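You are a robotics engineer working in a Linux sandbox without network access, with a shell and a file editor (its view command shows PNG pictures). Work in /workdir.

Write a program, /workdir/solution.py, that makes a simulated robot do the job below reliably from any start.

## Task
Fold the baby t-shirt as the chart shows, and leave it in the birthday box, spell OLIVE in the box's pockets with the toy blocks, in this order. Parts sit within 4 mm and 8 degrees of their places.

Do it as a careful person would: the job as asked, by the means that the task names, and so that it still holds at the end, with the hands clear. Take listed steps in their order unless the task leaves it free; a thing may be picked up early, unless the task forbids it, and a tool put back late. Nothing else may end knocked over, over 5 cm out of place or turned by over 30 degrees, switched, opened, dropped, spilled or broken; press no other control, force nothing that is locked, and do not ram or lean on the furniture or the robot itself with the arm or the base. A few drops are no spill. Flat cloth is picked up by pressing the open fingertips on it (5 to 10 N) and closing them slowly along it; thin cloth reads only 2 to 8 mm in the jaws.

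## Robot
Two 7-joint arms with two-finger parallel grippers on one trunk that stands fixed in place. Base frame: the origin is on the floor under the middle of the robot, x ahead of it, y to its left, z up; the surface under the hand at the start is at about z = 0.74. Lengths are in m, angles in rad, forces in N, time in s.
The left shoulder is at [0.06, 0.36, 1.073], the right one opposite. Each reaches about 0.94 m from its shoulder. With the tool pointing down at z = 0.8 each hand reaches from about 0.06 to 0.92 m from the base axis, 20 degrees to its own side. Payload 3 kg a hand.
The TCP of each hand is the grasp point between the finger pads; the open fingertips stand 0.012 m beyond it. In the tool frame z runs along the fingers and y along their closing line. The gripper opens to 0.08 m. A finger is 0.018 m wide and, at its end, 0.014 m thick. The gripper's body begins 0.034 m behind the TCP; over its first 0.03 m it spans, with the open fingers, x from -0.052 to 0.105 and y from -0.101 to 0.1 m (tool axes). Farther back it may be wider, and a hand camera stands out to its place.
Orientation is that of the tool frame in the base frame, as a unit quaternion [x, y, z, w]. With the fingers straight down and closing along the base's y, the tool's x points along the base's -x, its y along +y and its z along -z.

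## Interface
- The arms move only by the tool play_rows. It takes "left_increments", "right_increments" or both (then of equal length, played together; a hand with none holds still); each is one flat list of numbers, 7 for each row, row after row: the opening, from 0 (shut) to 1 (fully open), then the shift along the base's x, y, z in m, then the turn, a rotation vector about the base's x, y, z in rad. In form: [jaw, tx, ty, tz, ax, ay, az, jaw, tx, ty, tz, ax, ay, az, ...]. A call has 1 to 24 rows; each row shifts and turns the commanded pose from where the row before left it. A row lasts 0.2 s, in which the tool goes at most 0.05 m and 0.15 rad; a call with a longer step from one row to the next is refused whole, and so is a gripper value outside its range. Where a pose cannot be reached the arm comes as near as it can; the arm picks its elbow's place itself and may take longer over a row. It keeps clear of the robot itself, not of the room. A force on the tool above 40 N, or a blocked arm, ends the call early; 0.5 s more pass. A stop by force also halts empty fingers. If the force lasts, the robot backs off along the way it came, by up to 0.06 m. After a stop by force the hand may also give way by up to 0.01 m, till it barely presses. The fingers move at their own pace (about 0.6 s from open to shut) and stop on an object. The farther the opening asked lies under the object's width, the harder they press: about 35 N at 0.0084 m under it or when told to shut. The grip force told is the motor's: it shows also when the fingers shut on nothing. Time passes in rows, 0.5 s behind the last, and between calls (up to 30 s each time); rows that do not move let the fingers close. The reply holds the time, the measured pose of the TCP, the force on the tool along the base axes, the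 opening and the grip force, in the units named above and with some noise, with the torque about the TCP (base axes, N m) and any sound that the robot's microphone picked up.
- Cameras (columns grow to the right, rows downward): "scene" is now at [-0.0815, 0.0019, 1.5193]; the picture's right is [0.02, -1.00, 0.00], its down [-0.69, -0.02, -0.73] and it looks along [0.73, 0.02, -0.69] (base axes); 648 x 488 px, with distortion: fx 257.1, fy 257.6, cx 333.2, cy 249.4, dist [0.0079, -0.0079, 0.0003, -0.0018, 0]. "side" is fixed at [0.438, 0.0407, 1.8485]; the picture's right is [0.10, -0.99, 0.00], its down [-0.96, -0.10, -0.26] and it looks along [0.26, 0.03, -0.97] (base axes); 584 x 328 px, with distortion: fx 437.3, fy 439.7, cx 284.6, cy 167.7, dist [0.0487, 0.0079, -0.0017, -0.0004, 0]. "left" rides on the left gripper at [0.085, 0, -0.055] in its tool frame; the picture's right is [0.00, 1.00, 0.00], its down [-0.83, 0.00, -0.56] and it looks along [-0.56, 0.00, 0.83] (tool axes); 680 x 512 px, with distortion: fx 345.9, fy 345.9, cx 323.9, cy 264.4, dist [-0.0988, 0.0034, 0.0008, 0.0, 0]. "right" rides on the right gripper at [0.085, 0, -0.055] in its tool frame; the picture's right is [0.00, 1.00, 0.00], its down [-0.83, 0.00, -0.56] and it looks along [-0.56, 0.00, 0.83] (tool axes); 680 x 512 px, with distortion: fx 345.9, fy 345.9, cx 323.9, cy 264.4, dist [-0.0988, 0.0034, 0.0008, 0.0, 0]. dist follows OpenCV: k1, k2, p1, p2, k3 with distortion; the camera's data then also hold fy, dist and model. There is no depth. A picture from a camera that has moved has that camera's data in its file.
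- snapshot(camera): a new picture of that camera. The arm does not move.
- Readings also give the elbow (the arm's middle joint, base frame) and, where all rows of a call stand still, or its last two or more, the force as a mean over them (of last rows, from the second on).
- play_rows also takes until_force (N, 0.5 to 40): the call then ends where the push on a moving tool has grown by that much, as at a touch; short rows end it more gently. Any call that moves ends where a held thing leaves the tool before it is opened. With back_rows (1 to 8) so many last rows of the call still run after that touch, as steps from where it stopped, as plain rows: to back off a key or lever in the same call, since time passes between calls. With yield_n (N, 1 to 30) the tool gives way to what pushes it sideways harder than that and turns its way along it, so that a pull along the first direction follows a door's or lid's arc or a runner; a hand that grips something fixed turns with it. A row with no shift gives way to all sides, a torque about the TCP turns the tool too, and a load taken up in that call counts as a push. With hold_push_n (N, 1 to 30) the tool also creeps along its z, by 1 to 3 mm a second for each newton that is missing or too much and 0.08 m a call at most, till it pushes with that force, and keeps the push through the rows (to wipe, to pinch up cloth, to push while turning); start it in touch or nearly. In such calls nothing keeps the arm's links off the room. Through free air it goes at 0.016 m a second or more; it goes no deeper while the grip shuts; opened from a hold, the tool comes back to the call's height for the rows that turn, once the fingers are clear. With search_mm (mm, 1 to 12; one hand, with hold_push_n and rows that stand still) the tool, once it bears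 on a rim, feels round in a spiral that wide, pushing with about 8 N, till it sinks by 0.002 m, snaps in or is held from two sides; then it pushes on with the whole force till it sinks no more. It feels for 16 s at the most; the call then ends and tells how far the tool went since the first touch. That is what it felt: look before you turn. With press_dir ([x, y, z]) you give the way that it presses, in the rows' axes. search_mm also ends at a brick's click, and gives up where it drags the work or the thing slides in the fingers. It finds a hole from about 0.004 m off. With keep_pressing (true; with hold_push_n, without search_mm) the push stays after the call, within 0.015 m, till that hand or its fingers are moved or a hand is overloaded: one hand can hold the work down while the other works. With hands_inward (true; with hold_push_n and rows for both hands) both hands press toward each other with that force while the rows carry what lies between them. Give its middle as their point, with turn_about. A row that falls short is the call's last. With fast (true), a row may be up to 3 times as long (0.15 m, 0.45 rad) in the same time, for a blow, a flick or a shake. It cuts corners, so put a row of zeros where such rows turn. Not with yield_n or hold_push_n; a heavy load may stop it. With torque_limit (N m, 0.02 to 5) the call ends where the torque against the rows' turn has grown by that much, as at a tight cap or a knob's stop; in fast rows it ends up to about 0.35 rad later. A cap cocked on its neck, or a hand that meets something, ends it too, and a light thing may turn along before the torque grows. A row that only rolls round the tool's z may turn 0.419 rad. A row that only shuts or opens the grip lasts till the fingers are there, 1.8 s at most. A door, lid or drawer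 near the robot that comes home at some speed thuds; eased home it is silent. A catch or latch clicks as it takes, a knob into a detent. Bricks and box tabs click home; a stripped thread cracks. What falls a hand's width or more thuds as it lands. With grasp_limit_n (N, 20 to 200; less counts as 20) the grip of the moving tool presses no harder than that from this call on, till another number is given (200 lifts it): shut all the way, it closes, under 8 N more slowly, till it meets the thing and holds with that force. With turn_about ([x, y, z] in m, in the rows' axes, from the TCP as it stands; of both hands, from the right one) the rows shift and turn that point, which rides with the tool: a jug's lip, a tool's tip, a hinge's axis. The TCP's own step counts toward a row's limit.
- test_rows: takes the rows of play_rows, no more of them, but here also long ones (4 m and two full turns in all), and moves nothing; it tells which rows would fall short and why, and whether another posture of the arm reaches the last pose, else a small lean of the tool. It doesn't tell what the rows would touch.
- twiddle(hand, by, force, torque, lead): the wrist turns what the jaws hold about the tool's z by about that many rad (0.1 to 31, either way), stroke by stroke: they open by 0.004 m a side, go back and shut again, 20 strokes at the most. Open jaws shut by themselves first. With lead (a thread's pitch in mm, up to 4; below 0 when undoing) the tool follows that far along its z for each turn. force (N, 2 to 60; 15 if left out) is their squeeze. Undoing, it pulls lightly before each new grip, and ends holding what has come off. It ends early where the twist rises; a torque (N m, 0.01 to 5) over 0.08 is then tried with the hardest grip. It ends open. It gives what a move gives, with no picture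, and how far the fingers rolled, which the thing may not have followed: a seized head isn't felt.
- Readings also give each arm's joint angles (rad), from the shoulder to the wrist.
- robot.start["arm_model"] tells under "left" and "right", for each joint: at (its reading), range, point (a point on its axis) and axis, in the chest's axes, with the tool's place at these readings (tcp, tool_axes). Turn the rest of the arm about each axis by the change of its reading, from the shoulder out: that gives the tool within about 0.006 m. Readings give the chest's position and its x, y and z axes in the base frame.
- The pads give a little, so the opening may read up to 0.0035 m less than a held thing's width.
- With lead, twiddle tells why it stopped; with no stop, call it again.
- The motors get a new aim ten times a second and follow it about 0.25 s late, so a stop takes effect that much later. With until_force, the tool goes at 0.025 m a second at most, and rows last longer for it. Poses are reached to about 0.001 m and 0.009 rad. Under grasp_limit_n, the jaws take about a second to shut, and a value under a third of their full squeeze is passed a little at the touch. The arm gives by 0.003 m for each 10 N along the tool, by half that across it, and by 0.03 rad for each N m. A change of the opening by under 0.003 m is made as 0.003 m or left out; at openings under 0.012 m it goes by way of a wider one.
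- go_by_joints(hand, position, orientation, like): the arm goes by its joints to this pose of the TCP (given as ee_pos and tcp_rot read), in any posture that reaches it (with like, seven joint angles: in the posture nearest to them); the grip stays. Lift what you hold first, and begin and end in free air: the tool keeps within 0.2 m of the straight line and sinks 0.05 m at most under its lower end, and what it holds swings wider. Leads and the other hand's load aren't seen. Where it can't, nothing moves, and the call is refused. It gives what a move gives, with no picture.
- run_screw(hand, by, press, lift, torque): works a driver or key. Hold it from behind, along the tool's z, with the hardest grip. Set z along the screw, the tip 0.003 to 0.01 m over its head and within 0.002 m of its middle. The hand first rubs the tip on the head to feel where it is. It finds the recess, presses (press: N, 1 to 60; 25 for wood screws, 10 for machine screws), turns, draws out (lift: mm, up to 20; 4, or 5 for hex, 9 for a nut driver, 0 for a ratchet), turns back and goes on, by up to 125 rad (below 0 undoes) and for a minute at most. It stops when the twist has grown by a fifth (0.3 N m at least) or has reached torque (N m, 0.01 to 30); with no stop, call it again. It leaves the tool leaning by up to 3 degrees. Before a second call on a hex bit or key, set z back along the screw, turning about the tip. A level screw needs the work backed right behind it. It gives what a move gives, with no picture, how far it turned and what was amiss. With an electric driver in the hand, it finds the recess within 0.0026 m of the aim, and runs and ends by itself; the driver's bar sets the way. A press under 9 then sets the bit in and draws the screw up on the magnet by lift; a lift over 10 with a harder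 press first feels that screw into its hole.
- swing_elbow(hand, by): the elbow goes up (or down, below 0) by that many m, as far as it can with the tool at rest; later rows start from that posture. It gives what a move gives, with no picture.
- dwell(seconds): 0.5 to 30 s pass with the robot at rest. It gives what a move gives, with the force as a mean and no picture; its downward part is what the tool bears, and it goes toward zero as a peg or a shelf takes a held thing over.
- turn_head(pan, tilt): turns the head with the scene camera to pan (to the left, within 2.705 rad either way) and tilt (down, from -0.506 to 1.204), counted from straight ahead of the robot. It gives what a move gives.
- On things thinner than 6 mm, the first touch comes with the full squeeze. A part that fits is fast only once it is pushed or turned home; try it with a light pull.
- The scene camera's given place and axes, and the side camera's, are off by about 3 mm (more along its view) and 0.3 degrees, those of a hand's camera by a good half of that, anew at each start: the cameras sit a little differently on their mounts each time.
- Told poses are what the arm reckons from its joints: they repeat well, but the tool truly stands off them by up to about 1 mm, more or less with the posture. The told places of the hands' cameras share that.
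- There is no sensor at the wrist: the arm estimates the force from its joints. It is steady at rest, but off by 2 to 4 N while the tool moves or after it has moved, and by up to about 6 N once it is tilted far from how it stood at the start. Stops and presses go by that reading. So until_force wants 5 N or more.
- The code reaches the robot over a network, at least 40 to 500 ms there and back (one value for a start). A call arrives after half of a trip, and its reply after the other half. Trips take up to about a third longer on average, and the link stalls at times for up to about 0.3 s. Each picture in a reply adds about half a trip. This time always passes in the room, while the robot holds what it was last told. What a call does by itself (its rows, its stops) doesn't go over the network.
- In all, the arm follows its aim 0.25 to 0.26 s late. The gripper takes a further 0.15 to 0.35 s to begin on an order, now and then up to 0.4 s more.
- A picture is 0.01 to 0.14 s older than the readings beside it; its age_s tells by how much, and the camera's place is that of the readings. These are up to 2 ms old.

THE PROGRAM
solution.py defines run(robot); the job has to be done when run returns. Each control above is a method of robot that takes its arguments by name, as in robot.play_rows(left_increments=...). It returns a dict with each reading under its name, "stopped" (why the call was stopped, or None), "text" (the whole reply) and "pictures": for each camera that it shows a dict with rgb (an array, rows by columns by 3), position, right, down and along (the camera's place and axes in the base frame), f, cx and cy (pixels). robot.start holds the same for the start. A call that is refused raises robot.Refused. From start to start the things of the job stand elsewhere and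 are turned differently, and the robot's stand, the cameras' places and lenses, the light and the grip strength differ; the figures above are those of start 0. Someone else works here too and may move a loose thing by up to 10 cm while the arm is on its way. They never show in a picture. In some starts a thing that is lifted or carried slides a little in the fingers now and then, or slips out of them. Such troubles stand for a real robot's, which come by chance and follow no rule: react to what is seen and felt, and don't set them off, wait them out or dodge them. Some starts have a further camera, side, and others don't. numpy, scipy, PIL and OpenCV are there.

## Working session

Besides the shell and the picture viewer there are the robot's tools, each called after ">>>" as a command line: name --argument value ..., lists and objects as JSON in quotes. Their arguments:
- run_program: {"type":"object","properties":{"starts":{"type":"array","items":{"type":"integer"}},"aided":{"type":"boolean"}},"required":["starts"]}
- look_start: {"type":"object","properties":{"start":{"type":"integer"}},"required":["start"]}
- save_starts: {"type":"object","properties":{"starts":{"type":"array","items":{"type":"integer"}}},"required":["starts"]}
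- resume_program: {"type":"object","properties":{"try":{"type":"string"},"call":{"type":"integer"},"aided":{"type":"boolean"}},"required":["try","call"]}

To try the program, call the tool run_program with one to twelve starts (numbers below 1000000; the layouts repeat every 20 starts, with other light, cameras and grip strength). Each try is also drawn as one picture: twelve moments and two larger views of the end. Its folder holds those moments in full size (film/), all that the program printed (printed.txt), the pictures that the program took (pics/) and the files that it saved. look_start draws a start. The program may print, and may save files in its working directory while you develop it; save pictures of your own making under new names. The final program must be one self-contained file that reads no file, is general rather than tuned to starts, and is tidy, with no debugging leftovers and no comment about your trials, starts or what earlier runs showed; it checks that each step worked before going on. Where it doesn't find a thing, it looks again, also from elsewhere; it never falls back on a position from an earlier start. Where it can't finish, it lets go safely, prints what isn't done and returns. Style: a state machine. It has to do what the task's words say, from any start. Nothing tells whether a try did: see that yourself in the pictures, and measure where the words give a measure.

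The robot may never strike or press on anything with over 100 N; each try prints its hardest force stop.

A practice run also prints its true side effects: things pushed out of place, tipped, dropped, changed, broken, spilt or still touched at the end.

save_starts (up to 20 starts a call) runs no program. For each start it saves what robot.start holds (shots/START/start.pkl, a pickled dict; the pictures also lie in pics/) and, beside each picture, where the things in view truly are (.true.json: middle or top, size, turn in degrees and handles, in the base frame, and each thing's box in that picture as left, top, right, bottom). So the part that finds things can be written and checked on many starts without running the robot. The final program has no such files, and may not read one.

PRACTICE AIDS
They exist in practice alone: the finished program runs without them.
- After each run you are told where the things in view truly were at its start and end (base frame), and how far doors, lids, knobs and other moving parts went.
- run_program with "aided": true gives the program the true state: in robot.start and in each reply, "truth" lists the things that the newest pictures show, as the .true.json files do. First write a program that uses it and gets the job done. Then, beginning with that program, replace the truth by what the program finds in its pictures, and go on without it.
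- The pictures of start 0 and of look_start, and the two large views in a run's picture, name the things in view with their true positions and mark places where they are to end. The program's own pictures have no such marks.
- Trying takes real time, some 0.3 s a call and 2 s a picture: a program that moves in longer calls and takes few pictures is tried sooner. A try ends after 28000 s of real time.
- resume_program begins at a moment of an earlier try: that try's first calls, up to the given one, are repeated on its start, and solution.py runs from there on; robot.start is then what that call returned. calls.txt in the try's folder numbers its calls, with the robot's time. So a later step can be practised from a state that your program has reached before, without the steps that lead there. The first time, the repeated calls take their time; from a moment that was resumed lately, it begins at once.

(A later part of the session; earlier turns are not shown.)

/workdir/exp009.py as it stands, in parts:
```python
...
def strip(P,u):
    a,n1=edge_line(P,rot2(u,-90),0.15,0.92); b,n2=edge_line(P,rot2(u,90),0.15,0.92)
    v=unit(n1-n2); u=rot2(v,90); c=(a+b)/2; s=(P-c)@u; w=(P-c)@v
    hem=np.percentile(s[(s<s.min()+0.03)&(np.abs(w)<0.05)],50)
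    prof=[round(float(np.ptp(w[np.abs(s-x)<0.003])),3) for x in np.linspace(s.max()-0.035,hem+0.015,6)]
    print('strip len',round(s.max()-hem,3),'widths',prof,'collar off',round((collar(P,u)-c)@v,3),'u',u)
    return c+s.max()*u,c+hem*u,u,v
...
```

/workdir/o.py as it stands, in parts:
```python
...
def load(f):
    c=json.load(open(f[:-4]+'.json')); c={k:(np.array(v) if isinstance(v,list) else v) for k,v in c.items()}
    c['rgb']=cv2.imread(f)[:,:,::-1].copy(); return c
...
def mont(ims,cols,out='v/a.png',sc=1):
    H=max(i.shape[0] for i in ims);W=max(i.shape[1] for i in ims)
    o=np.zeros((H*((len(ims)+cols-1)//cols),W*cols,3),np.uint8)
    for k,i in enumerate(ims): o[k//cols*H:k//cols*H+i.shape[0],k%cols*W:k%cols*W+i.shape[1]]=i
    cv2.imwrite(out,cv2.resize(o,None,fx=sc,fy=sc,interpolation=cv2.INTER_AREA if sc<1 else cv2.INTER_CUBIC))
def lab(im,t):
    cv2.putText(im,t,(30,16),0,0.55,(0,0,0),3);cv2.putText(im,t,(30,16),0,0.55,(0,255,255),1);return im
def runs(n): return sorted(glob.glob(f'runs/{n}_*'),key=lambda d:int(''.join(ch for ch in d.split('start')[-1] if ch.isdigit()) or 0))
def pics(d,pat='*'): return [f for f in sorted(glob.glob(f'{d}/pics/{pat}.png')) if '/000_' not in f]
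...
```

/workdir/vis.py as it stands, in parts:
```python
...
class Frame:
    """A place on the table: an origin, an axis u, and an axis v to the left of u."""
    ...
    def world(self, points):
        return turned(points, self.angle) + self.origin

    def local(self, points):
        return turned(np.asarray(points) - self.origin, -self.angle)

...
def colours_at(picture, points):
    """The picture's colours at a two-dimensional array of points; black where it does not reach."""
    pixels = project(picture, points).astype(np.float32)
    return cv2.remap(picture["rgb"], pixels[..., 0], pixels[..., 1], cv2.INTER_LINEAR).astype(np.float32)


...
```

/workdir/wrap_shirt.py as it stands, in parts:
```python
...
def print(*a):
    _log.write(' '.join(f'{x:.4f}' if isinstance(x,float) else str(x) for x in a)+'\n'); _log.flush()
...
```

>>> run_program --starts '[0,1,2,3,4,5,6,7,8,9,10,11]' --aided true

```text
start 0: the program ran to its end; ended at 217 s after 94 calls; force stops 0; side effects: none; picture: runs/032_start0/film.png
truly, at the start (base frame, m): birthday box top [0.69, -0.3, 0.744], turned -90.0 degrees; baby t-shirt middle [0.769, 0.098, 0.761], its own corners (two of the hem, then the upper outer ends) [[0.739, 0.003, 0.742], [0.78, 0.033, 0.762], [0.884, 0.055, 0.743], [0.702, 0.172, 0.741]], the middle of its top edge [0.86, 0.1, 0.748], 27% lying open; red toy block middle [0.803, 0.412, 0.756], turned -82.0 degrees; orange toy block middle [0.664, 0.36, 0.756], turned -122.0 degrees; green toy block middle [0.767, 0.355, 0.756], turned -94.0 degrees; blue toy block middle [0.732, 0.478, 0.756], turned -71.0 degrees; purple toy block middle [0.638, 0.447, 0.756], turned -115.0 degrees; birthday box middle [0.725, -0.3, 0.757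], turned -90.0 degrees; folding chart middle [1.048, -0.005, 0.873], turned -86.0 degrees
truly, at the end (base frame, m): birthday box top [0.69, -0.3, 0.744], turned -90.0 degrees; baby t-shirt middle [0.696, -0.32, 0.755], its own corners (two of the hem, then the upper outer ends) [[0.673, -0.23, 0.752], [0.737, -0.237, 0.754], [0.656, -0.318, 0.755], [0.715, -0.316, 0.753]], the middle of its top edge [0.698, -0.227, 0.751], 28% lying open; red toy block middle [0.803, 0.412, 0.756], turned -82.0 degrees; orange toy block middle [0.664, 0.36, 0.756], turned -122.0 degrees; green toy block middle [0.767, 0.355, 0.756], turned -94.0 degrees; blue toy block middle [0.732, 0.478, 0.756], turned -71.0 degrees; purple toy block middle [0.638, 0.447, 0.756], turned -115.0 degrees; birthday box middle [0.725, -0.3, 0.757], turned -90.0 degrees

start 1: the program ran to its end; ended at 237 s after 95 calls; force stops 0; side effects: none; picture: runs/032_start1/film.png
truly, at the start (base frame, m): birthday box top [0.69, -0.3, 0.744], turned -90.0 degrees; baby t-shirt middle [0.769, 0.097, 0.761], its own corners (two of the hem, then the upper outer ends) [[0.739, 0.002, 0.742], [0.781, 0.033, 0.762], [0.884, 0.055, 0.743], [0.702, 0.171, 0.741]], the middle of its top edge [0.86, 0.099, 0.748], 27% lying open; red toy block middle [0.809, 0.44, 0.756], turned -116.0 degrees; orange toy block middle [0.739, 0.314, 0.756], turned -159.0 degrees; green toy block middle [0.874, 0.474, 0.756], turned -92.0 degrees; blue toy block middle [0.812, 0.368, 0.756], turned -36.0 degrees; purple toy block middle [0.615, 0.444, 0.756], turned -104.0 degrees; birthday box middle [0.725, -0.3, 0.757], turned -90.0 degrees
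truly, at the end (base frame, m): birthday box top [0.69, -0.3, 0.744], turned -90.0 degrees; baby t-shirt middle [0.69, -0.319, 0.756], its own corners (two of the hem, then the upper outer ends) [[0.668, -0.235, 0.749], [0.729, -0.237, 0.752], [0.649, -0.338, 0.753], [0.703, -0.318, 0.756]], the middle of its top edge [0.688, -0.224, 0.746], 29% lying open; red toy block middle [0.809, 0.44, 0.756], turned -116.0 degrees; orange toy block middle [0.739, 0.314, 0.756], turned -159.0 degrees; green toy block middle [0.874, 0.474, 0.756], turned -92.0 degrees; blue toy block middle [0.812, 0.368, 0.756], turned -36.0 degrees; purple toy block middle [0.615, 0.444, 0.756], turned -104.0 degrees; birthday box middle [0.725, -0.3, 0.757], turned -90.0 degrees

start 2: the program ran to its end; ended at 245 s after 101 calls; force stops 0; side effects: none; picture: runs/032_start2/film.png
truly, at the start (base frame, m): birthday box top [0.69, -0.3, 0.744], turned -90.0 degrees; baby t-shirt middle [0.769, 0.097, 0.761], its own corners (two of the hem, then the upper outer ends) [[0.739, 0.002, 0.742], [0.781, 0.033, 0.762], [0.884, 0.055, 0.743], [0.702, 0.171, 0.741]], the middle of its top edge [0.86, 0.099, 0.748], 27% lying open; red toy block middle [0.852, 0.311, 0.756], turned -55.0 degrees; orange toy block middle [0.735, 0.345, 0.756], turned -96.0 degrees; green toy block middle [0.903, 0.421, 0.756], turned -66.0 degrees; blue toy block middle [0.823, 0.408, 0.756], turned -44.0 degrees; purple toy block middle [0.628, 0.421, 0.756], turned -77.0 degrees; birthday box middle [0.725, -0.3, 0.757], turned -90.0 degrees
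truly, at the end (base frame, m): birthday box top [0.69, -0.3, 0.744], turned -90.0 degrees; baby t-shirt middle [0.69, -0.308, 0.756], its own corners (two of the hem, then the upper outer ends) [[0.645, -0.238, 0.753], [0.724, -0.231, 0.751], [0.644, -0.298, 0.759], [0.703, -0.309, 0.753]], the middle of its top edge [0.693, -0.21, 0.746], 30% lying open; red toy block middle [0.852, 0.311, 0.756], turned -55.0 degrees; orange toy block middle [0.735, 0.345, 0.756], turned -96.0 degrees; green toy block middle [0.903, 0.421, 0.756], turned -66.0 degrees; blue toy block middle [0.823, 0.408, 0.756], turned -44.0 degrees; purple toy block middle [0.628, 0.421, 0.756], turned -77.0 degrees; birthday box middle [0.725, -0.3, 0.757], turned -90.0 degrees

start 3: the program ran to its end; ended at 228 s after 95 calls; force stops 0; side effects: none; picture: runs/032_start3/film.png
truly, at the start (base frame, m): birthday box top [0.69, -0.3, 0.744], turned -90.0 degrees; baby t-shirt middle [0.769, 0.097, 0.761], its own corners (two of the hem, then the upper outer ends) [[0.739, 0.002, 0.742], [0.781, 0.033, 0.762], [0.884, 0.055, 0.743], [0.702, 0.171, 0.741]], the middle of its top edge [0.86, 0.099, 0.748], 27% lying open; red toy block middle [0.702, 0.294, 0.756], turned -90.0 degrees; orange toy block middle [0.568, 0.457, 0.756], turned -143.0 degrees; green toy block middle [0.865, 0.318, 0.756], turned -85.0 degrees; blue toy block middle [0.753, 0.294, 0.756], turned -72.0 degrees; purple toy block middle [0.754, 0.365, 0.756], turned -99.0 degrees
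truly, at the end (base frame, m): birthday box top [0.69, -0.3, 0.744], turned -90.0 degrees; baby t-shirt middle [0.693, -0.31, 0.756], its own corners (two of the hem, then the upper outer ends) [[0.673, -0.236, 0.749], [0.756, -0.244, 0.748], [0.66, -0.308, 0.755], [0.72, -0.296, 0.757]], the middle of its top edge [0.704, -0.211, 0.746], 31% lying open; red toy block middle [0.702, 0.294, 0.756], turned -90.0 degrees; orange toy block middle [0.568, 0.457, 0.756], turned -143.0 degrees; green toy block middle [0.865, 0.318, 0.756], turned -85.0 degrees; blue toy block middle [0.753, 0.294, 0.756], turned -72.0 degrees; purple toy block middle [0.754, 0.365, 0.756], turned -99.0 degrees; birthday box middle [0.725, -0.3, 0.757], turned -90.0 degrees

start 4: the program ran to its end; ended at 254 s after 96 calls; force stops 0; side effects: none; picture: runs/032_start4/film.png
truly, at the start (base frame, m): birthday box top [0.69, -0.3, 0.744], turned -90.0 degrees; baby t-shirt middle [0.769, 0.097, 0.761], its own corners (two of the hem, then the upper outer ends) [[0.739, 0.002, 0.742], [0.781, 0.033, 0.762], [0.884, 0.055, 0.743], [0.702, 0.171, 0.741]], the middle of its top edge [0.86, 0.099, 0.748], 27% lying open; red toy block middle [0.719, 0.331, 0.756], turned -79.0 degrees; orange toy block middle [0.581, 0.294, 0.756], turned -93.0 degrees; green toy block middle [0.908, 0.329, 0.756], turned -85.0 degrees; blue toy block middle [0.604, 0.453, 0.756], turned -32.0 degrees; purple toy block middle [0.747, 0.459, 0.756], turned -68.0 degrees; birthday box middle [0.725, -0.3, 0.757], turned -90.0 degrees
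truly, at the end (base frame, m): birthday box top [0.69, -0.3, 0.744], turned -90.0 degrees; baby t-shirt middle [0.691, -0.302, 0.755], its own corners (two of the hem, then the upper outer ends) [[0.655, -0.221, 0.756], [0.715, -0.219, 0.756], [0.651, -0.3, 0.753], [0.737, -0.286, 0.758]], the middle of its top edge [0.706, -0.21, 0.754], 29% lying open; red toy block middle [0.719, 0.331, 0.756], turned -79.0 degrees; orange toy block middle [0.581, 0.294, 0.756], turned -93.0 degrees; green toy block middle [0.908, 0.329, 0.756], turned -85.0 degrees; blue toy block middle [0.604, 0.453, 0.756], turned -32.0 degrees; purple toy block middle [0.747, 0.459, 0.756], turned -68.0 degrees; birthday box middle [0.725, -0.3, 0.757], turned -90.0 degrees

start 5: the program ran to its end; ended at 211 s after 94 calls; force stops 0; side effects: none; picture: runs/032_start5/film.png
truly, at the start (base frame, m): birthday box top [0.69, -0.3, 0.744], turned -90.0 degrees; baby t-shirt middle [0.769, 0.098, 0.761], its own corners (two of the hem, then the upper outer ends) [[0.739, 0.003, 0.742], [0.78, 0.033, 0.762], [0.884, 0.055, 0.743], [0.702, 0.172, 0.741]], the middle of its top edge [0.86, 0.1, 0.748], 27% lying open; red toy block middle [0.926, 0.3, 0.756], turned -120.0 degrees; orange toy block middle [0.6, 0.441, 0.756], turned -102.0 degrees; green toy block middle [0.824, 0.295, 0.756], turned -95.0 degrees; blue toy block middle [0.643, 0.323, 0.756], turned -51.0 degrees; purple toy block middle [0.757, 0.379, 0.756], turned -141.0 degrees; birthday box middle [0.725, -0.3, 0.757], turned -90.0 degrees
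truly, at the end (base frame, m): birthday box top [0.69, -0.3, 0.744], turned -90.0 degrees; baby t-shirt middle [0.691, -0.304, 0.756], its own corners (two of the hem, then the upper outer ends) [[0.646, -0.22, 0.76], [0.723, -0.225, 0.757], [0.645, -0.304, 0.755], [0.71, -0.306, 0.754]], the middle of its top edge [0.694, -0.211, 0.751], 29% lying open; red toy block middle [0.926, 0.3, 0.756], turned -120.0 degrees; orange toy block middle [0.6, 0.441, 0.756], turned -102.0 degrees; green toy block middle [0.824, 0.295, 0.756], turned -95.0 degrees; blue toy block middle [0.643, 0.323, 0.756], turned -51.0 degrees; purple toy block middle [0.757, 0.379, 0.756], turned -141.0 degrees; birthday box middle [0.725, -0.3, 0.757], turned -90.0 degrees

start 6: the program ran to its end; ended at 258 s after 106 calls; force stops 0; side effects: none; picture: runs/032_start6/film.png
truly, at the start (base frame, m): birthday box top [0.69, -0.3, 0.744], turned -90.0 degrees; baby t-shirt middle [0.769, 0.098, 0.761], its own corners (two of the hem, then the upper outer ends) [[0.739, 0.003, 0.742], [0.78, 0.033, 0.762], [0.884, 0.055, 0.743], [0.702, 0.172, 0.741]], the middle of its top edge [0.86, 0.1, 0.748], 27% lying open; red toy block middle [0.762, 0.28, 0.756], turned -82.0 degrees; orange toy block middle [0.587, 0.352, 0.756], turned -96.0 degrees; green toy block middle [0.85, 0.3, 0.756], turned -49.0 degrees; blue toy block middle [0.7, 0.328, 0.756], turned -46.0 degrees; purple toy block middle [0.751, 0.391, 0.756], turned -112.0 degrees; birthday box middle [0.725, -0.3, 0.757], turned -90.0 degrees
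truly, at the end (base frame, m): birthday box top [0.69, -0.3, 0.744], turned -90.0 degrees; baby t-shirt middle [0.688, -0.302, 0.755], its own corners (two of the hem, then the upper outer ends) [[0.674, -0.209, 0.754], [0.752, -0.233, 0.752], [0.652, -0.302, 0.754], [0.686, -0.303, 0.756]], the middle of its top edge [0.699, -0.209, 0.749], 31% lying open; red toy block middle [0.762, 0.28, 0.756], turned -82.0 degrees; orange toy block middle [0.587, 0.352, 0.756], turned -96.0 degrees; green toy block middle [0.85, 0.3, 0.756], turned -49.0 degrees; blue toy block middle [0.7, 0.328, 0.756], turned -46.0 degrees; purple toy block middle [0.751, 0.391, 0.756], turned -112.0 degrees; birthday box middle [0.725, -0.3, 0.757], turned -90.0 degrees

start 7: the program ran to its end; ended at 231 s after 95 calls; force stops 0; side effects: none; picture: runs/032_start7/film.png
truly, at the start (base frame, m): birthday box top [0.69, -0.3, 0.744], turned -90.0 degrees; baby t-shirt middle [0.769, 0.097, 0.761], its own corners (two of the hem, then the upper outer ends) [[0.739, 0.002, 0.742], [0.781, 0.033, 0.762], [0.884, 0.055, 0.743], [0.702, 0.171, 0.741]], the middle of its top edge [0.86, 0.099, 0.748], 27% lying open; red toy block middle [0.783, 0.332, 0.756], turned -98.0 degrees; orange toy block middle [0.676, 0.31, 0.756], turned -118.0 degrees; green toy block middle [0.886, 0.319, 0.756], turned -59.0 degrees; blue toy block middle [0.848, 0.444, 0.756], turned -60.0 degrees; purple toy block middle [0.59, 0.318, 0.756], turned -73.0 degrees; birthday box middle [0.725, -0.3, 0.757], turned -90.0 degrees
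truly, at the end (base frame, m): birthday box top [0.69, -0.3, 0.744], turned -90.0 degrees; baby t-shirt middle [0.687, -0.304, 0.756], its own corners (two of the hem, then the upper outer ends) [[0.668, -0.23, 0.755], [0.737, -0.218, 0.752], [0.648, -0.309, 0.756], [0.704, -0.295, 0.753]], the middle of its top edge [0.677, -0.214, 0.75], 29% lying open; red toy block middle [0.783, 0.332, 0.756], turned -98.0 degrees; orange toy block middle [0.676, 0.31, 0.756], turned -118.0 degrees; green toy block middle [0.886, 0.319, 0.756], turned -59.0 degrees; blue toy block middle [0.848, 0.444, 0.756], turned -60.0 degrees; purple toy block middle [0.59, 0.318, 0.756], turned -73.0 degrees; birthday box middle [0.725, -0.3, 0.757], turned -90.0 degrees

start 8: the program ran to its end; ended at 244 s after 94 calls; force stops 0; side effects: none; picture: runs/032_start8/film.png
truly, at the start (base frame, m): birthday box top [0.69, -0.3, 0.744], turned -90.0 degrees; baby t-shirt middle [0.769, 0.097, 0.761], its own corners (two of the hem, then the upper outer ends) [[0.739, 0.002, 0.742], [0.781, 0.033, 0.762], [0.884, 0.055, 0.743], [0.702, 0.171, 0.741]], the middle of its top edge [0.86, 0.099, 0.748], 27% lying open; red toy block middle [0.715, 0.296, 0.756], turned -51.0 degrees; orange toy block middle [0.708, 0.357, 0.756], turned -93.0 degrees; green toy block middle [0.867, 0.342, 0.756], turned -102.0 degrees; blue toy block middle [0.857, 0.442, 0.756], turned -43.0 degrees; purple toy block middle [0.79, 0.461, 0.756], turned -96.0 degrees; birthday box middle [0.725, -0.3, 0.757], turned -90.0 degrees
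truly, at the end (base frame, m): birthday box top [0.69, -0.3, 0.744], turned -90.0 degrees; baby t-shirt middle [0.691, -0.31, 0.756], its own corners (two of the hem, then the upper outer ends) [[0.668, -0.228, 0.755], [0.741, -0.232, 0.749], [0.657, -0.31, 0.756], [0.711, -0.304, 0.753]], the middle of its top edge [0.689, -0.219, 0.746], 29% lying open; red toy block middle [0.715, 0.296, 0.756], turned -51.0 degrees; orange toy block middle [0.708, 0.357, 0.756], turned -93.0 degrees; green toy block middle [0.867, 0.342, 0.756], turned -102.0 degrees; blue toy block middle [0.857, 0.442, 0.756], turned -43.0 degrees; purple toy block middle [0.79, 0.461, 0.756], turned -96.0 degrees; birthday box middle [0.725, -0.3, 0.757], turned -90.0 degrees

start 9: the program ran to its end; ended at 204 s after 93 calls; force stops 0; side effects: none; picture: runs/032_start9/film.png
truly, at the start (base frame, m): birthday box top [0.69, -0.5, 0.744], turned -90.0 degrees; baby t-shirt middle [0.769, -0.103, 0.761], its own corners (two of the hem, then the upper outer ends) [[0.739, -0.198, 0.742], [0.78, -0.167, 0.762], [0.884, -0.145, 0.743], [0.702, -0.029, 0.741]], the middle of its top edge [0.86, -0.101, 0.748], 27% lying open; red toy block middle [0.75, 0.15, 0.756], turned -89.0 degrees; orange toy block middle [0.593, 0.129, 0.756], turned -155.0 degrees; green toy block middle [0.827, 0.268, 0.756], turned -83.0 degrees; blue toy block middle [0.693, 0.092, 0.756], turned -37.0 degrees; purple toy block middle [0.675, 0.244, 0.756], turned -118.0 degrees
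truly, at the end (base frame, m): birthday box top [0.69, -0.5, 0.744], turned -90.0 degrees; baby t-shirt middle [0.689, -0.509, 0.756], its own corners (two of the hem, then the upper outer ends) [[0.654, -0.428, 0.754], [0.728, -0.427, 0.753], [0.671, -0.516, 0.749], [0.724, -0.483, 0.757]], the middle of its top edge [0.697, -0.417, 0.746], 29% lying open; red toy block middle [0.75, 0.15, 0.756], turned -89.0 degrees; orange toy block middle [0.593, 0.129, 0.756], turned -155.0 degrees; green toy block middle [0.827, 0.268, 0.756], turned -83.0 degrees; blue toy block middle [0.693, 0.092, 0.756], turned -37.0 degrees; purple toy block middle [0.675, 0.244, 0.756], turned -118.0 degrees; birthday box middle [0.725, -0.5, 0.757], turned -90.0 degrees

start 10: the program ran to its end; ended at 254 s after 95 calls; force stops 0; side effects: none; picture: runs/032_start10/film.png
truly, at the start (base frame, m): birthday box top [0.69, -0.3, 0.744], turned -90.0 degrees; baby t-shirt middle [0.769, 0.098, 0.761], its own corners (two of the hem, then the upper outer ends) [[0.739, 0.003, 0.742], [0.78, 0.033, 0.762], [0.884, 0.055, 0.743], [0.702, 0.172, 0.741]], the middle of its top edge [0.86, 0.1, 0.748], 27% lying open; red toy block middle [0.785, 0.329, 0.756], turned -59.0 degrees; orange toy block middle [0.661, 0.353, 0.756], turned -101.0 degrees; green toy block middle [0.944, 0.369, 0.756], turned -50.0 degrees; blue toy block middle [0.599, 0.433, 0.756], turned -4.0 degrees; purple toy block middle [0.725, 0.413, 0.756], turned -114.0 degrees
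truly, at the end (base frame, m): birthday box top [0.69, -0.3, 0.744], turned -90.0 degrees; baby t-shirt middle [0.689, -0.313, 0.756], its own corners (two of the hem, then the upper outer ends) [[0.672, -0.233, 0.753], [0.73, -0.229, 0.756], [0.641, -0.304, 0.762], [0.713, -0.295, 0.759]], the middle of its top edge [0.686, -0.222, 0.752], 27% lying open; red toy block middle [0.785, 0.329, 0.756], turned -59.0 degrees; orange toy block middle [0.661, 0.353, 0.756], turned -101.0 degrees; green toy block middle [0.944, 0.369, 0.756], turned -50.0 degrees; blue toy block middle [0.599, 0.433, 0.756], turned -4.0 degrees; purple toy block middle [0.725, 0.413, 0.756], turned -114.0 degrees; birthday box middle [0.725, -0.3, 0.757], turned -90.0 degrees

start 11: the program ran to its end; ended at 246 s after 96 calls; force stops 0; side effects: none; picture: runs/032_start11/film.png
truly, at the start (base frame, m): birthday box top [0.69, -0.3, 0.744], turned -90.0 degrees; baby t-shirt middle [0.769, 0.097, 0.761], its own corners (two of the hem, then the upper outer ends) [[0.739, 0.002, 0.742], [0.781, 0.033, 0.762], [0.884, 0.055, 0.743], [0.702, 0.171, 0.741]], the middle of its top edge [0.86, 0.099, 0.748], 27% lying open; red toy block middle [0.737, 0.351, 0.756], turned -97.0 degrees; orange toy block middle [0.587, 0.418, 0.756], turned -150.0 degrees; green toy block middle [0.819, 0.34, 0.756], turned -93.0 degrees; blue toy block middle [0.851, 0.45, 0.756], turned -69.0 degrees; purple toy block middle [0.686, 0.291, 0.756], turned -140.0 degrees; birthday box middle [0.725, -0.3, 0.757], turned -90.0 degrees
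truly, at the end (base frame, m): birthday box top [0.69, -0.3, 0.744], turned -90.0 degrees; baby t-shirt middle [0.693, -0.309, 0.755], its own corners (two of the hem, then the upper outer ends) [[0.679, -0.221, 0.751], [0.735, -0.237, 0.753], [0.675, -0.306, 0.752], [0.709, -0.31, 0.755]], the middle of its top edge [0.678, -0.213, 0.751], 30% lying open; red toy block middle [0.737, 0.351, 0.756], turned -97.0 degrees; orange toy block middle [0.587, 0.418, 0.756], turned -150.0 degrees; green toy block middle [0.819, 0.34, 0.756], turned -93.0 degrees; blue toy block middle [0.851, 0.45, 0.756], turned -69.0 degrees; purple toy block middle [0.686, 0.291, 0.756], turned -140.0 degrees; birthday box middle [0.725, -0.3, 0.757], turned -90.0 degrees
```

```bash
cd /workdir; cat > pl.py <<'E'
import o,re,sys,numpy as np,cv2, vis as S
# per try: measures of strip, packet before and after the flip; pictures to v/a.png
ims=[]; mode=sys.argv[2] if len(sys.argv)>2 else 'f'
def arr(s): return np.array(s.split(),float)
for d in o.runs(sys.argv[1]):
    k=d.split('start')[-1]; L=open(d+'/log.txt').read().split('\n'); t=None; out=''; st=''
    if len(sys.argv)>3 and k not in sys.argv[3].split(','): continue
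    fs=[f for f in o.pics(d) if 'scene' not in f]; n=0; looks=[]
    for l in L:
        if l.startswith('exp'): out=l[4:].replace('(','').replace(')','')[:48]+'\n  '
        if re.match(r'\d+ s: ',l): st=l.split(': ')[1]
        if 'own_corners' in l: t=eval(l.split('truth')[1])
        if re.match(r'    (flat|band|box)',l): n+=1
        if l.startswith('    pinch') and st=='turn_packet': out+=' b%d'%round(float(re.search(r"\), ([0-9.]+),",l)[1])*1e4)
        if l.startswith('    pat'): out+=' p%d'%round(float(l.split()[1])*1e3-740)
        m=re.match(r'\s*(band|final) \[(.*?)\] (\S+) length (\S+) widths \[(.*?)\]',l)
        if m:
            fr=S.Frame(arr(m[2]),float(m[3])); W=arr(m[5])*1e3; looks.append((fr,fs[min(n,len(fs)-1)],float(m[4]),t,m[1]))
            out+=' | L%d W%d/%d/%d'%(float(m[4])*1e3,W[:2].max(),W[2:5].max(),W[-1])
            if m[1]=='final': out+=' B%d'%(float(l.split()[-1])*1e3)
            if t: out+=' n%+d t%d'%(fr.local(t['neck'][:2])[1]*1e3,t['top_z']*1e3-740)
    print(out)
    for fr,f,ln,t,kind in ([looks[-1]] if mode=='f' else [looks[i] for i in eval(mode)]):
        h=0.19 if ln>0.25 else 0.11; res=0.0006 if mode=='f' else 0.0008
        U,V=np.meshgrid(np.arange(h,-h,-res),np.arange(0.105,-0.105,-res),indexing='ij'); P=fr.world(np.stack([U,V],-1))
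        im=S.colours_at(o.load(f),np.dstack([P,0*U+0.756]))[:,:,::-1]; im=cv2.convertScaleAbs(im,alpha=1.6,beta=-40).copy()
        ims.append(o.lab(im,k))
o.mont(ims,4 if mode=='f' else 6)
E
python3 pl.py 032
```

```text
0 0.153, 0.145 0.0220 0.0600 0.0100
   | L349 W154/156/150 n-5 t29 | L344 W153/156/153 n-4 t27 | L176 W151/155/155 n-6 t34 | L175 W154/158/154 n-1 t31 b46 | L178 W147/153/152 B155 n-2 t52 p28 p28 | L180 W148/155/151 B155 n+0 t36
1 0.158, 0.15 0.0220 0.0450 0.0100
   | L345 W150/152/145 n+7 t36 | L342 W151/151/147 n+7 t36 | L165 W153/158/151 n-2 t44 | L168 W156/159/152 n+5 t38 b40 | L178 W155/154/145 B156 n-3 t45 p28 p24 | L181 W155/154/143 B156 n-2 t36
2 0.153, 0.145 0.0320 0.0800 0.0100
   | L347 W152/155/148 n+0 t33 | L345 W152/154/148 n+0 t34 | L170 W145/156/158 n+1 t41 | L171 W146/156/160 n+6 t37 b35 | L187 W157/155/155 B159 n-3 t47 p28 p25 | L189 W157/154/151 B159 n-4 t39
3 0.158, 0.15 0.0320 0.0600 0.0100
   | L341 W154/159/154 n+0 t26 | L341 W153/157/156 n+1 t29 | L177 W150/155/163 n+3 t48 | L183 W150/161/167 n+7 t40 b34 | L191 W158/159/160 B161 n-2 t43 p26 p28 | L193 W158/159/157 B161 n-3 t34
4 0.153, 0.145 0.0220 0.0450 0.0050
   | L347 W152/152/144 n+8 t32 | L345 W152/154/147 n+4 t33 | L166 W154/156/154 n+8 t37 | L166 W152/152/154 n+15 t35 b35 | L178 W162/159/153 B165 n-15 t38 p26 p27 | L181 W162/157/151 B164 n-16 t33
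5 0.158, 0.15 0.0220 0.0800 0.0050
   | L352 W152/155/145 n+2 t33 | L345 W152/156/153 n+0 t33 | L172 W146/155/160 n+0 t33 | L170 W148/156/156 n+7 t33 b36 | L179 W151/156/155 B156 n-3 t38 p27 p27 | L182 W150/156/154 B156 n-3 t32
6 0.153, 0.145 0.0320 0.0600 0.0050
   | L351 W162/161/150 n+3 t37 | L343 W161/159/151 n+6 t37 | L178 W158/165/162 n+6 t40 | L194 W166/171/82 n+23 t35 b34 | L183 W171/169/161 B173 n+4 t50 p26 p24 | L184 W171/169/158 B173 n+5 t35
7 0.158, 0.15 0.0320 0.0450 0.0050
   | L345 W155/158/153 n+4 t29 | L341 W156/159/153 n+5 t27 | L167 W163/164/163 n-9 t37 | L170 W164/166/161 n-2 t37 b32 | L180 W161/160/154 B165 n+2 t42 p26 p23 | L182 W162/161/149 B164 n+3 t37
8 0.153, 0.145 0.0220 0.0800 0.0100
   | L347 W152/155/147 n+0 t29 | L344 W151/154/149 n+2 t25 | L169 W149/154/155 n-2 t38 | L169 W152/159/158 n+0 t33 b33 | L178 W155/157/148 B158 n+0 t46 p26 p24 | L180 W154/156/147 B156 n+1 t35
9 0.158, 0.15 0.0220 0.0600 0.0100
   | L342 W156/158/154 n+7 t37 | L345 W154/156/154 n+5 t34 | L163 W155/156/158 n+9 t35 | L164 W154/155/160 n+14 t35 b32 | L179 W157/159/154 B159 n-8 t44 p27 p28 | L183 W158/159/153 B159 n-7 t35
10 0.153, 0.145 0.0320 0.0450 0.0100
   | L346 W149/148/141 n+0 t27 | L344 W149/148/143 n+0 t27 | L175 W150/154/153 n-6 t35 | L173 W154/157/154 n+0 t34 b50 | L179 W148/149/142 B151 n-2 t51 p25 p24 | L183 W149/149/141 B151 n+0 t36
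11 0.158, 0.15 0.0320 0.0800 0.0100
   | L353 W162/159/141 n-11 t34 | L349 W162/156/143 n-12 t32 | L177 W164/162/158 n-11 t37 | L179 W164/163/157 n-5 t36 b43 | L179 W163/165/149 B166 n+12 t49 p29 p27 | L183 W163/163/149 B164 n+13 t37
```

View /workdir/v/a.png

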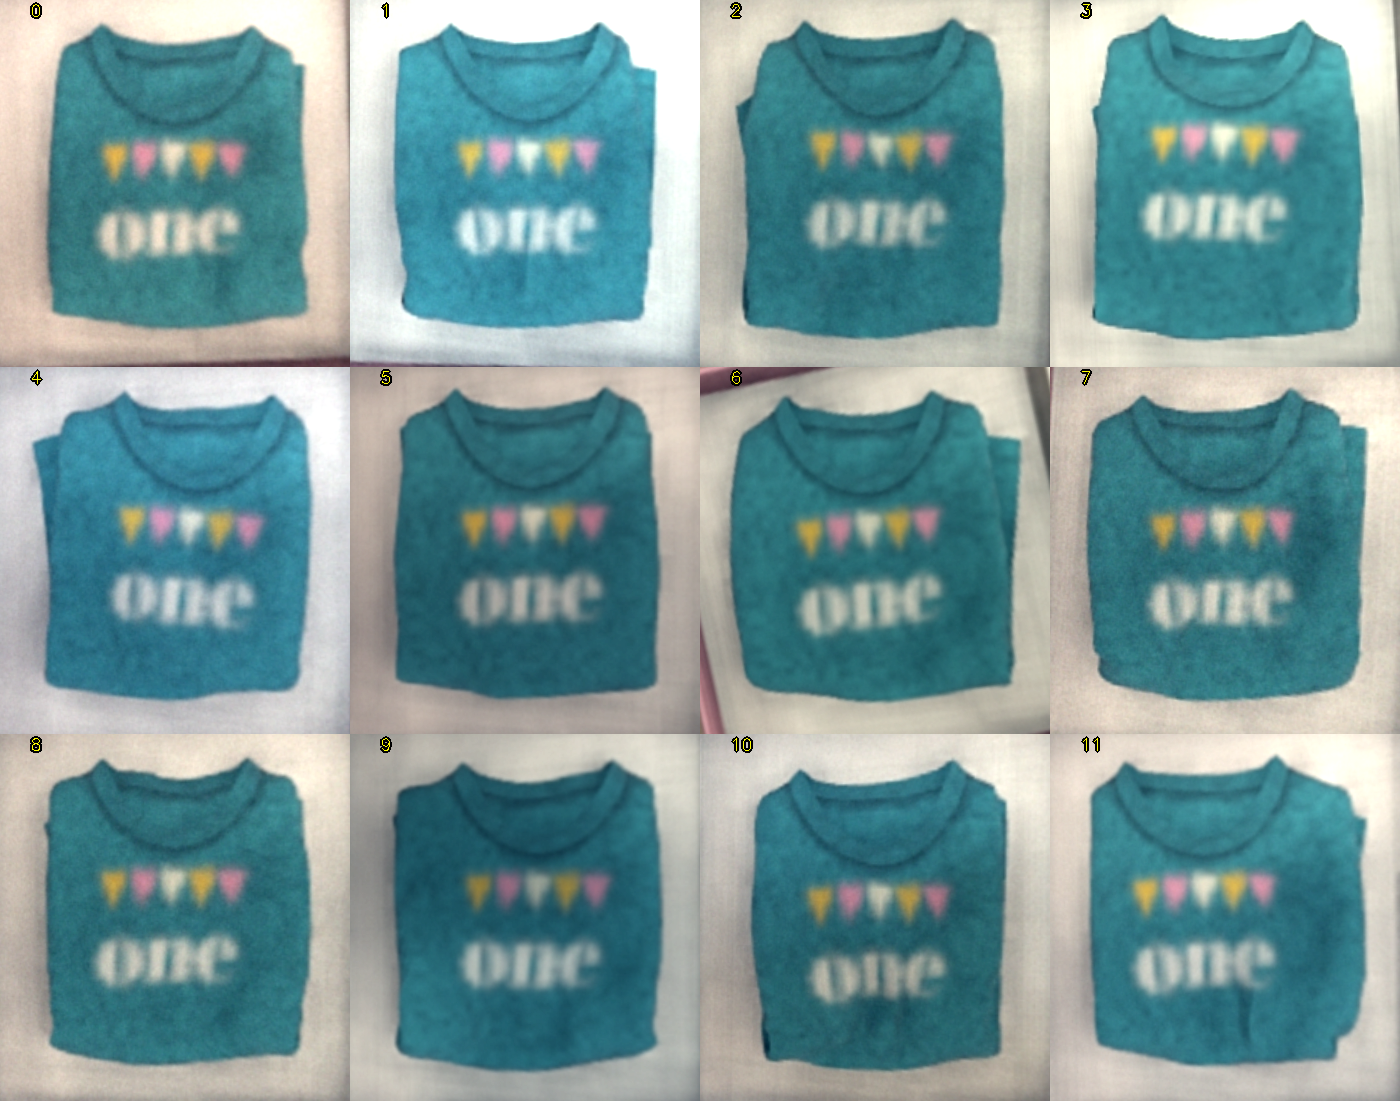

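```bash
cd /workdir && python3 pl.py 032 "[0,1,2,3,4,5]" 4,6,7,11 >/dev/null
```

```text
(no output)
```

View /workdir/v/a.png

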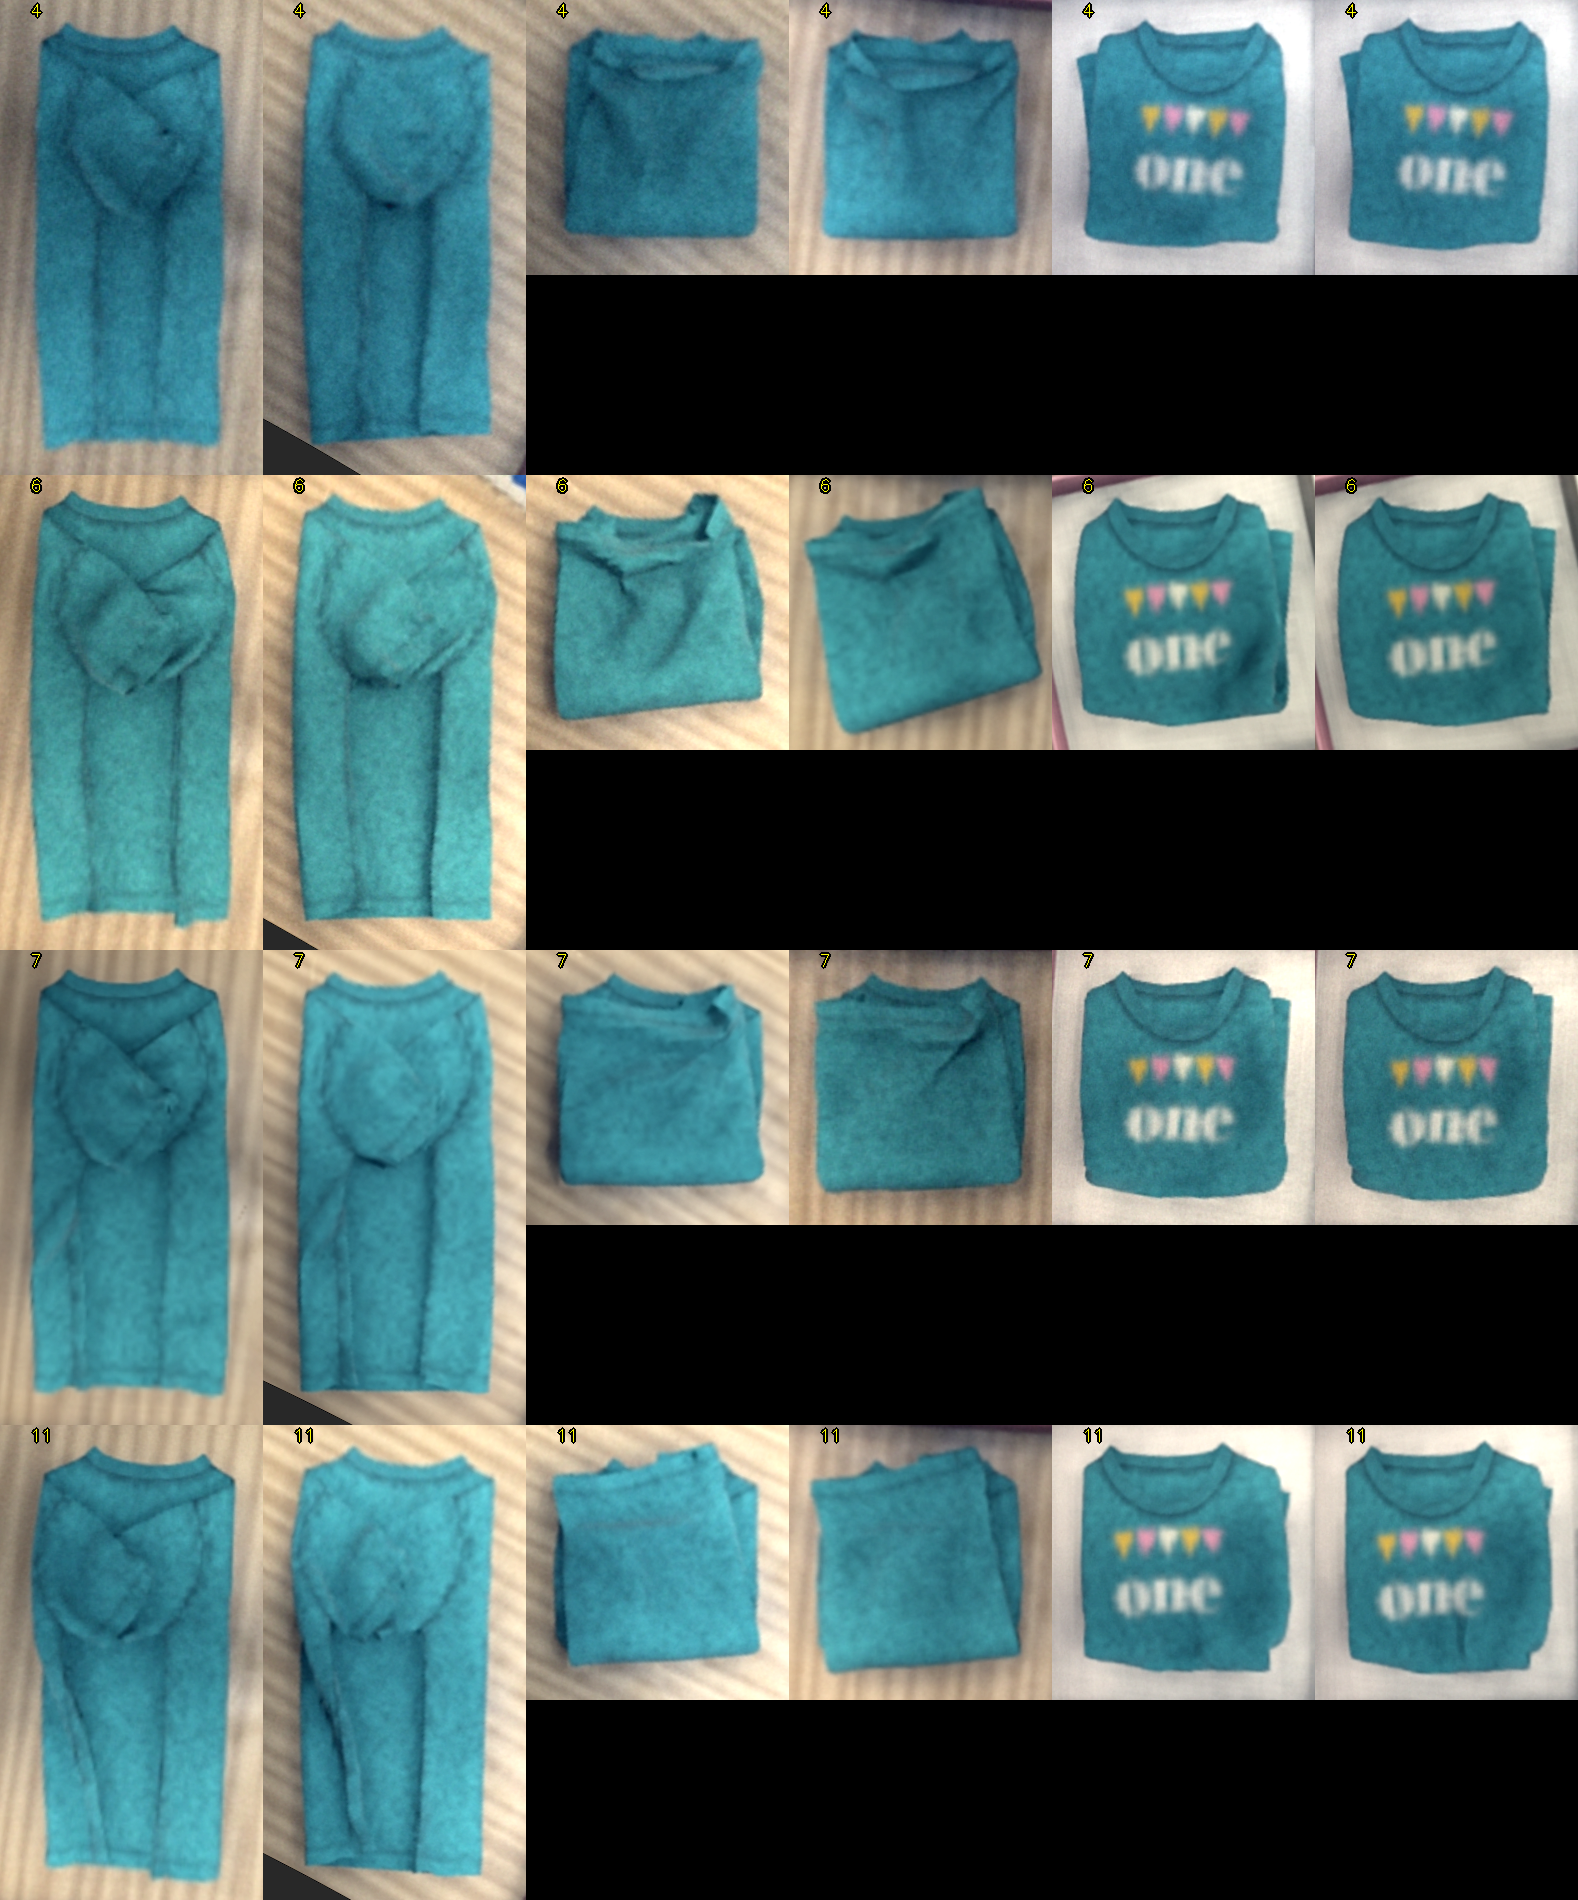

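```bash
cd /workdir && cat > bt.py <<'E'
import o,re,sys,numpy as np
for d in o.runs(sys.argv[1]):
    L=open(d+'/log.txt').read().split('\n'); out=''; st=''
    for l in L:
        if re.match(r'\d+ s: ',l): st=l.split(': ')[1]
        if l.startswith('    hem'): hem=l.split()[1:3]
        if l.startswith('    flat'): fl=re.match(r'\s*flat \[(.*?)\] (\S+) (\S+) far \[(.*)\]',l)
        if l.startswith('    side'):
            a=[round(float(x)*1e3) for x in re.findall(r'0\.\d+',l)]
            out+=(' |hem %s sh %s'%(hem[0][2:5],hem[1][:4]) if st=='spread' else ' |far %s sh %s'%(np.round(np.array(fl[4].split(),float)*1e3).astype(int),fl[3][:4]))+' %s'%a
        if l.startswith('    pinch') and st in('spread','draw_in','turn_strip'):
            out+=(' |H' if st=='turn_strip' else '')+' b'+'/'.join(str(round(float(w)*1e4)) for w in re.findall(r"\), ([0-9.]+),",l))
        if l.startswith('    ') and not re.match(r'\s+(flat|band|box|tbox|truth|pinch|side|hem|final|pat|tb) ',l): out+=' !'+l.strip()[:30]
    print(d.split('start')[-1],out)
E
python3 bt.py 032
```

```text
0  |hem 245 sh 1.00 [187, 117, 81, 75] b22/22 |far [75 77 77 78 79 78] sh 0.97 [197, 116, 87, 76] b22/20 |H b26/28
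1  |hem 251 sh 0.96 [189, 119, 84, 78] b21/21 |far [82 84 82 81 80 76] sh 0.87 [198, 122, 85, 82] b25/23 |H b23/21
2  |hem 244 sh 1.00 [186, 118, 81, 75] b3/21 !a pinch missed the cloth |hem 239 sh 0.99 [188, 115, 81, 75] b18/21 |far [75 79 78 80 81 78] sh 0.95 [201, 117, 85, 75] b21/24 |H b28/24
3  |hem 246 sh 1.00 [189, 121, 84, 78] b19/34 |far [78 77 76 74 73 68] sh 0.93 [197, 118, 92, 90] b27/23 |H b19/30
4  |hem 244 sh 1.00 [188, 119, 81, 75] b23/23 |far [86 84 81 80 76 76] sh 0.97 [198, 119, 82, 77] b23/23 |H b31/27
5  |hem 243 sh 1.00 [187, 118, 84, 78] b21/21 |far [81 84 84 85 87 86] sh 0.96 [198, 117, 85, 77] b26/31 |H b26/29
6  !a pinch missed the cloth |hem 246 sh 1.00 [191, 120, 81, 75] b21/21 |far [86 92 88 87 86 85] sh 0.95 [199, 118, 82, 74] b18/21 |H b21/26
7  |hem 246 sh 1.00 [189, 120, 84, 78] b22/22 |far [82 82 80 80 78 73] sh 0.94 [198, 120, 87, 86] b22/22 |H b22/25
8  |hem 246 sh 1.00 [189, 118, 81, 75] b19/33 |far [76 75 74 74 73 67] sh 0.96 [197, 118, 89, 86] b26/22 |H b19/33
9  |hem 247 sh 0.99 [187, 118, 84, 78] b10/21 |far [88 85 83 84 84 84] sh 0.98 [194, 117, 84, 77] b18/21 |H b24/28
10  |hem 245 sh 1.00 [192, 120, 81, 75] b20/22 |far [77 78 74 73 72 71] sh 0.98 [196, 118, 86, 82] b23/23 |H b25/29
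11  |hem 247 sh 1.00 [187, 118, 84, 78] b27/19 |far [74 74 74 75 75 75] sh 0.91 [201, 119, 95, 83] b11/30 |H b27/27
```

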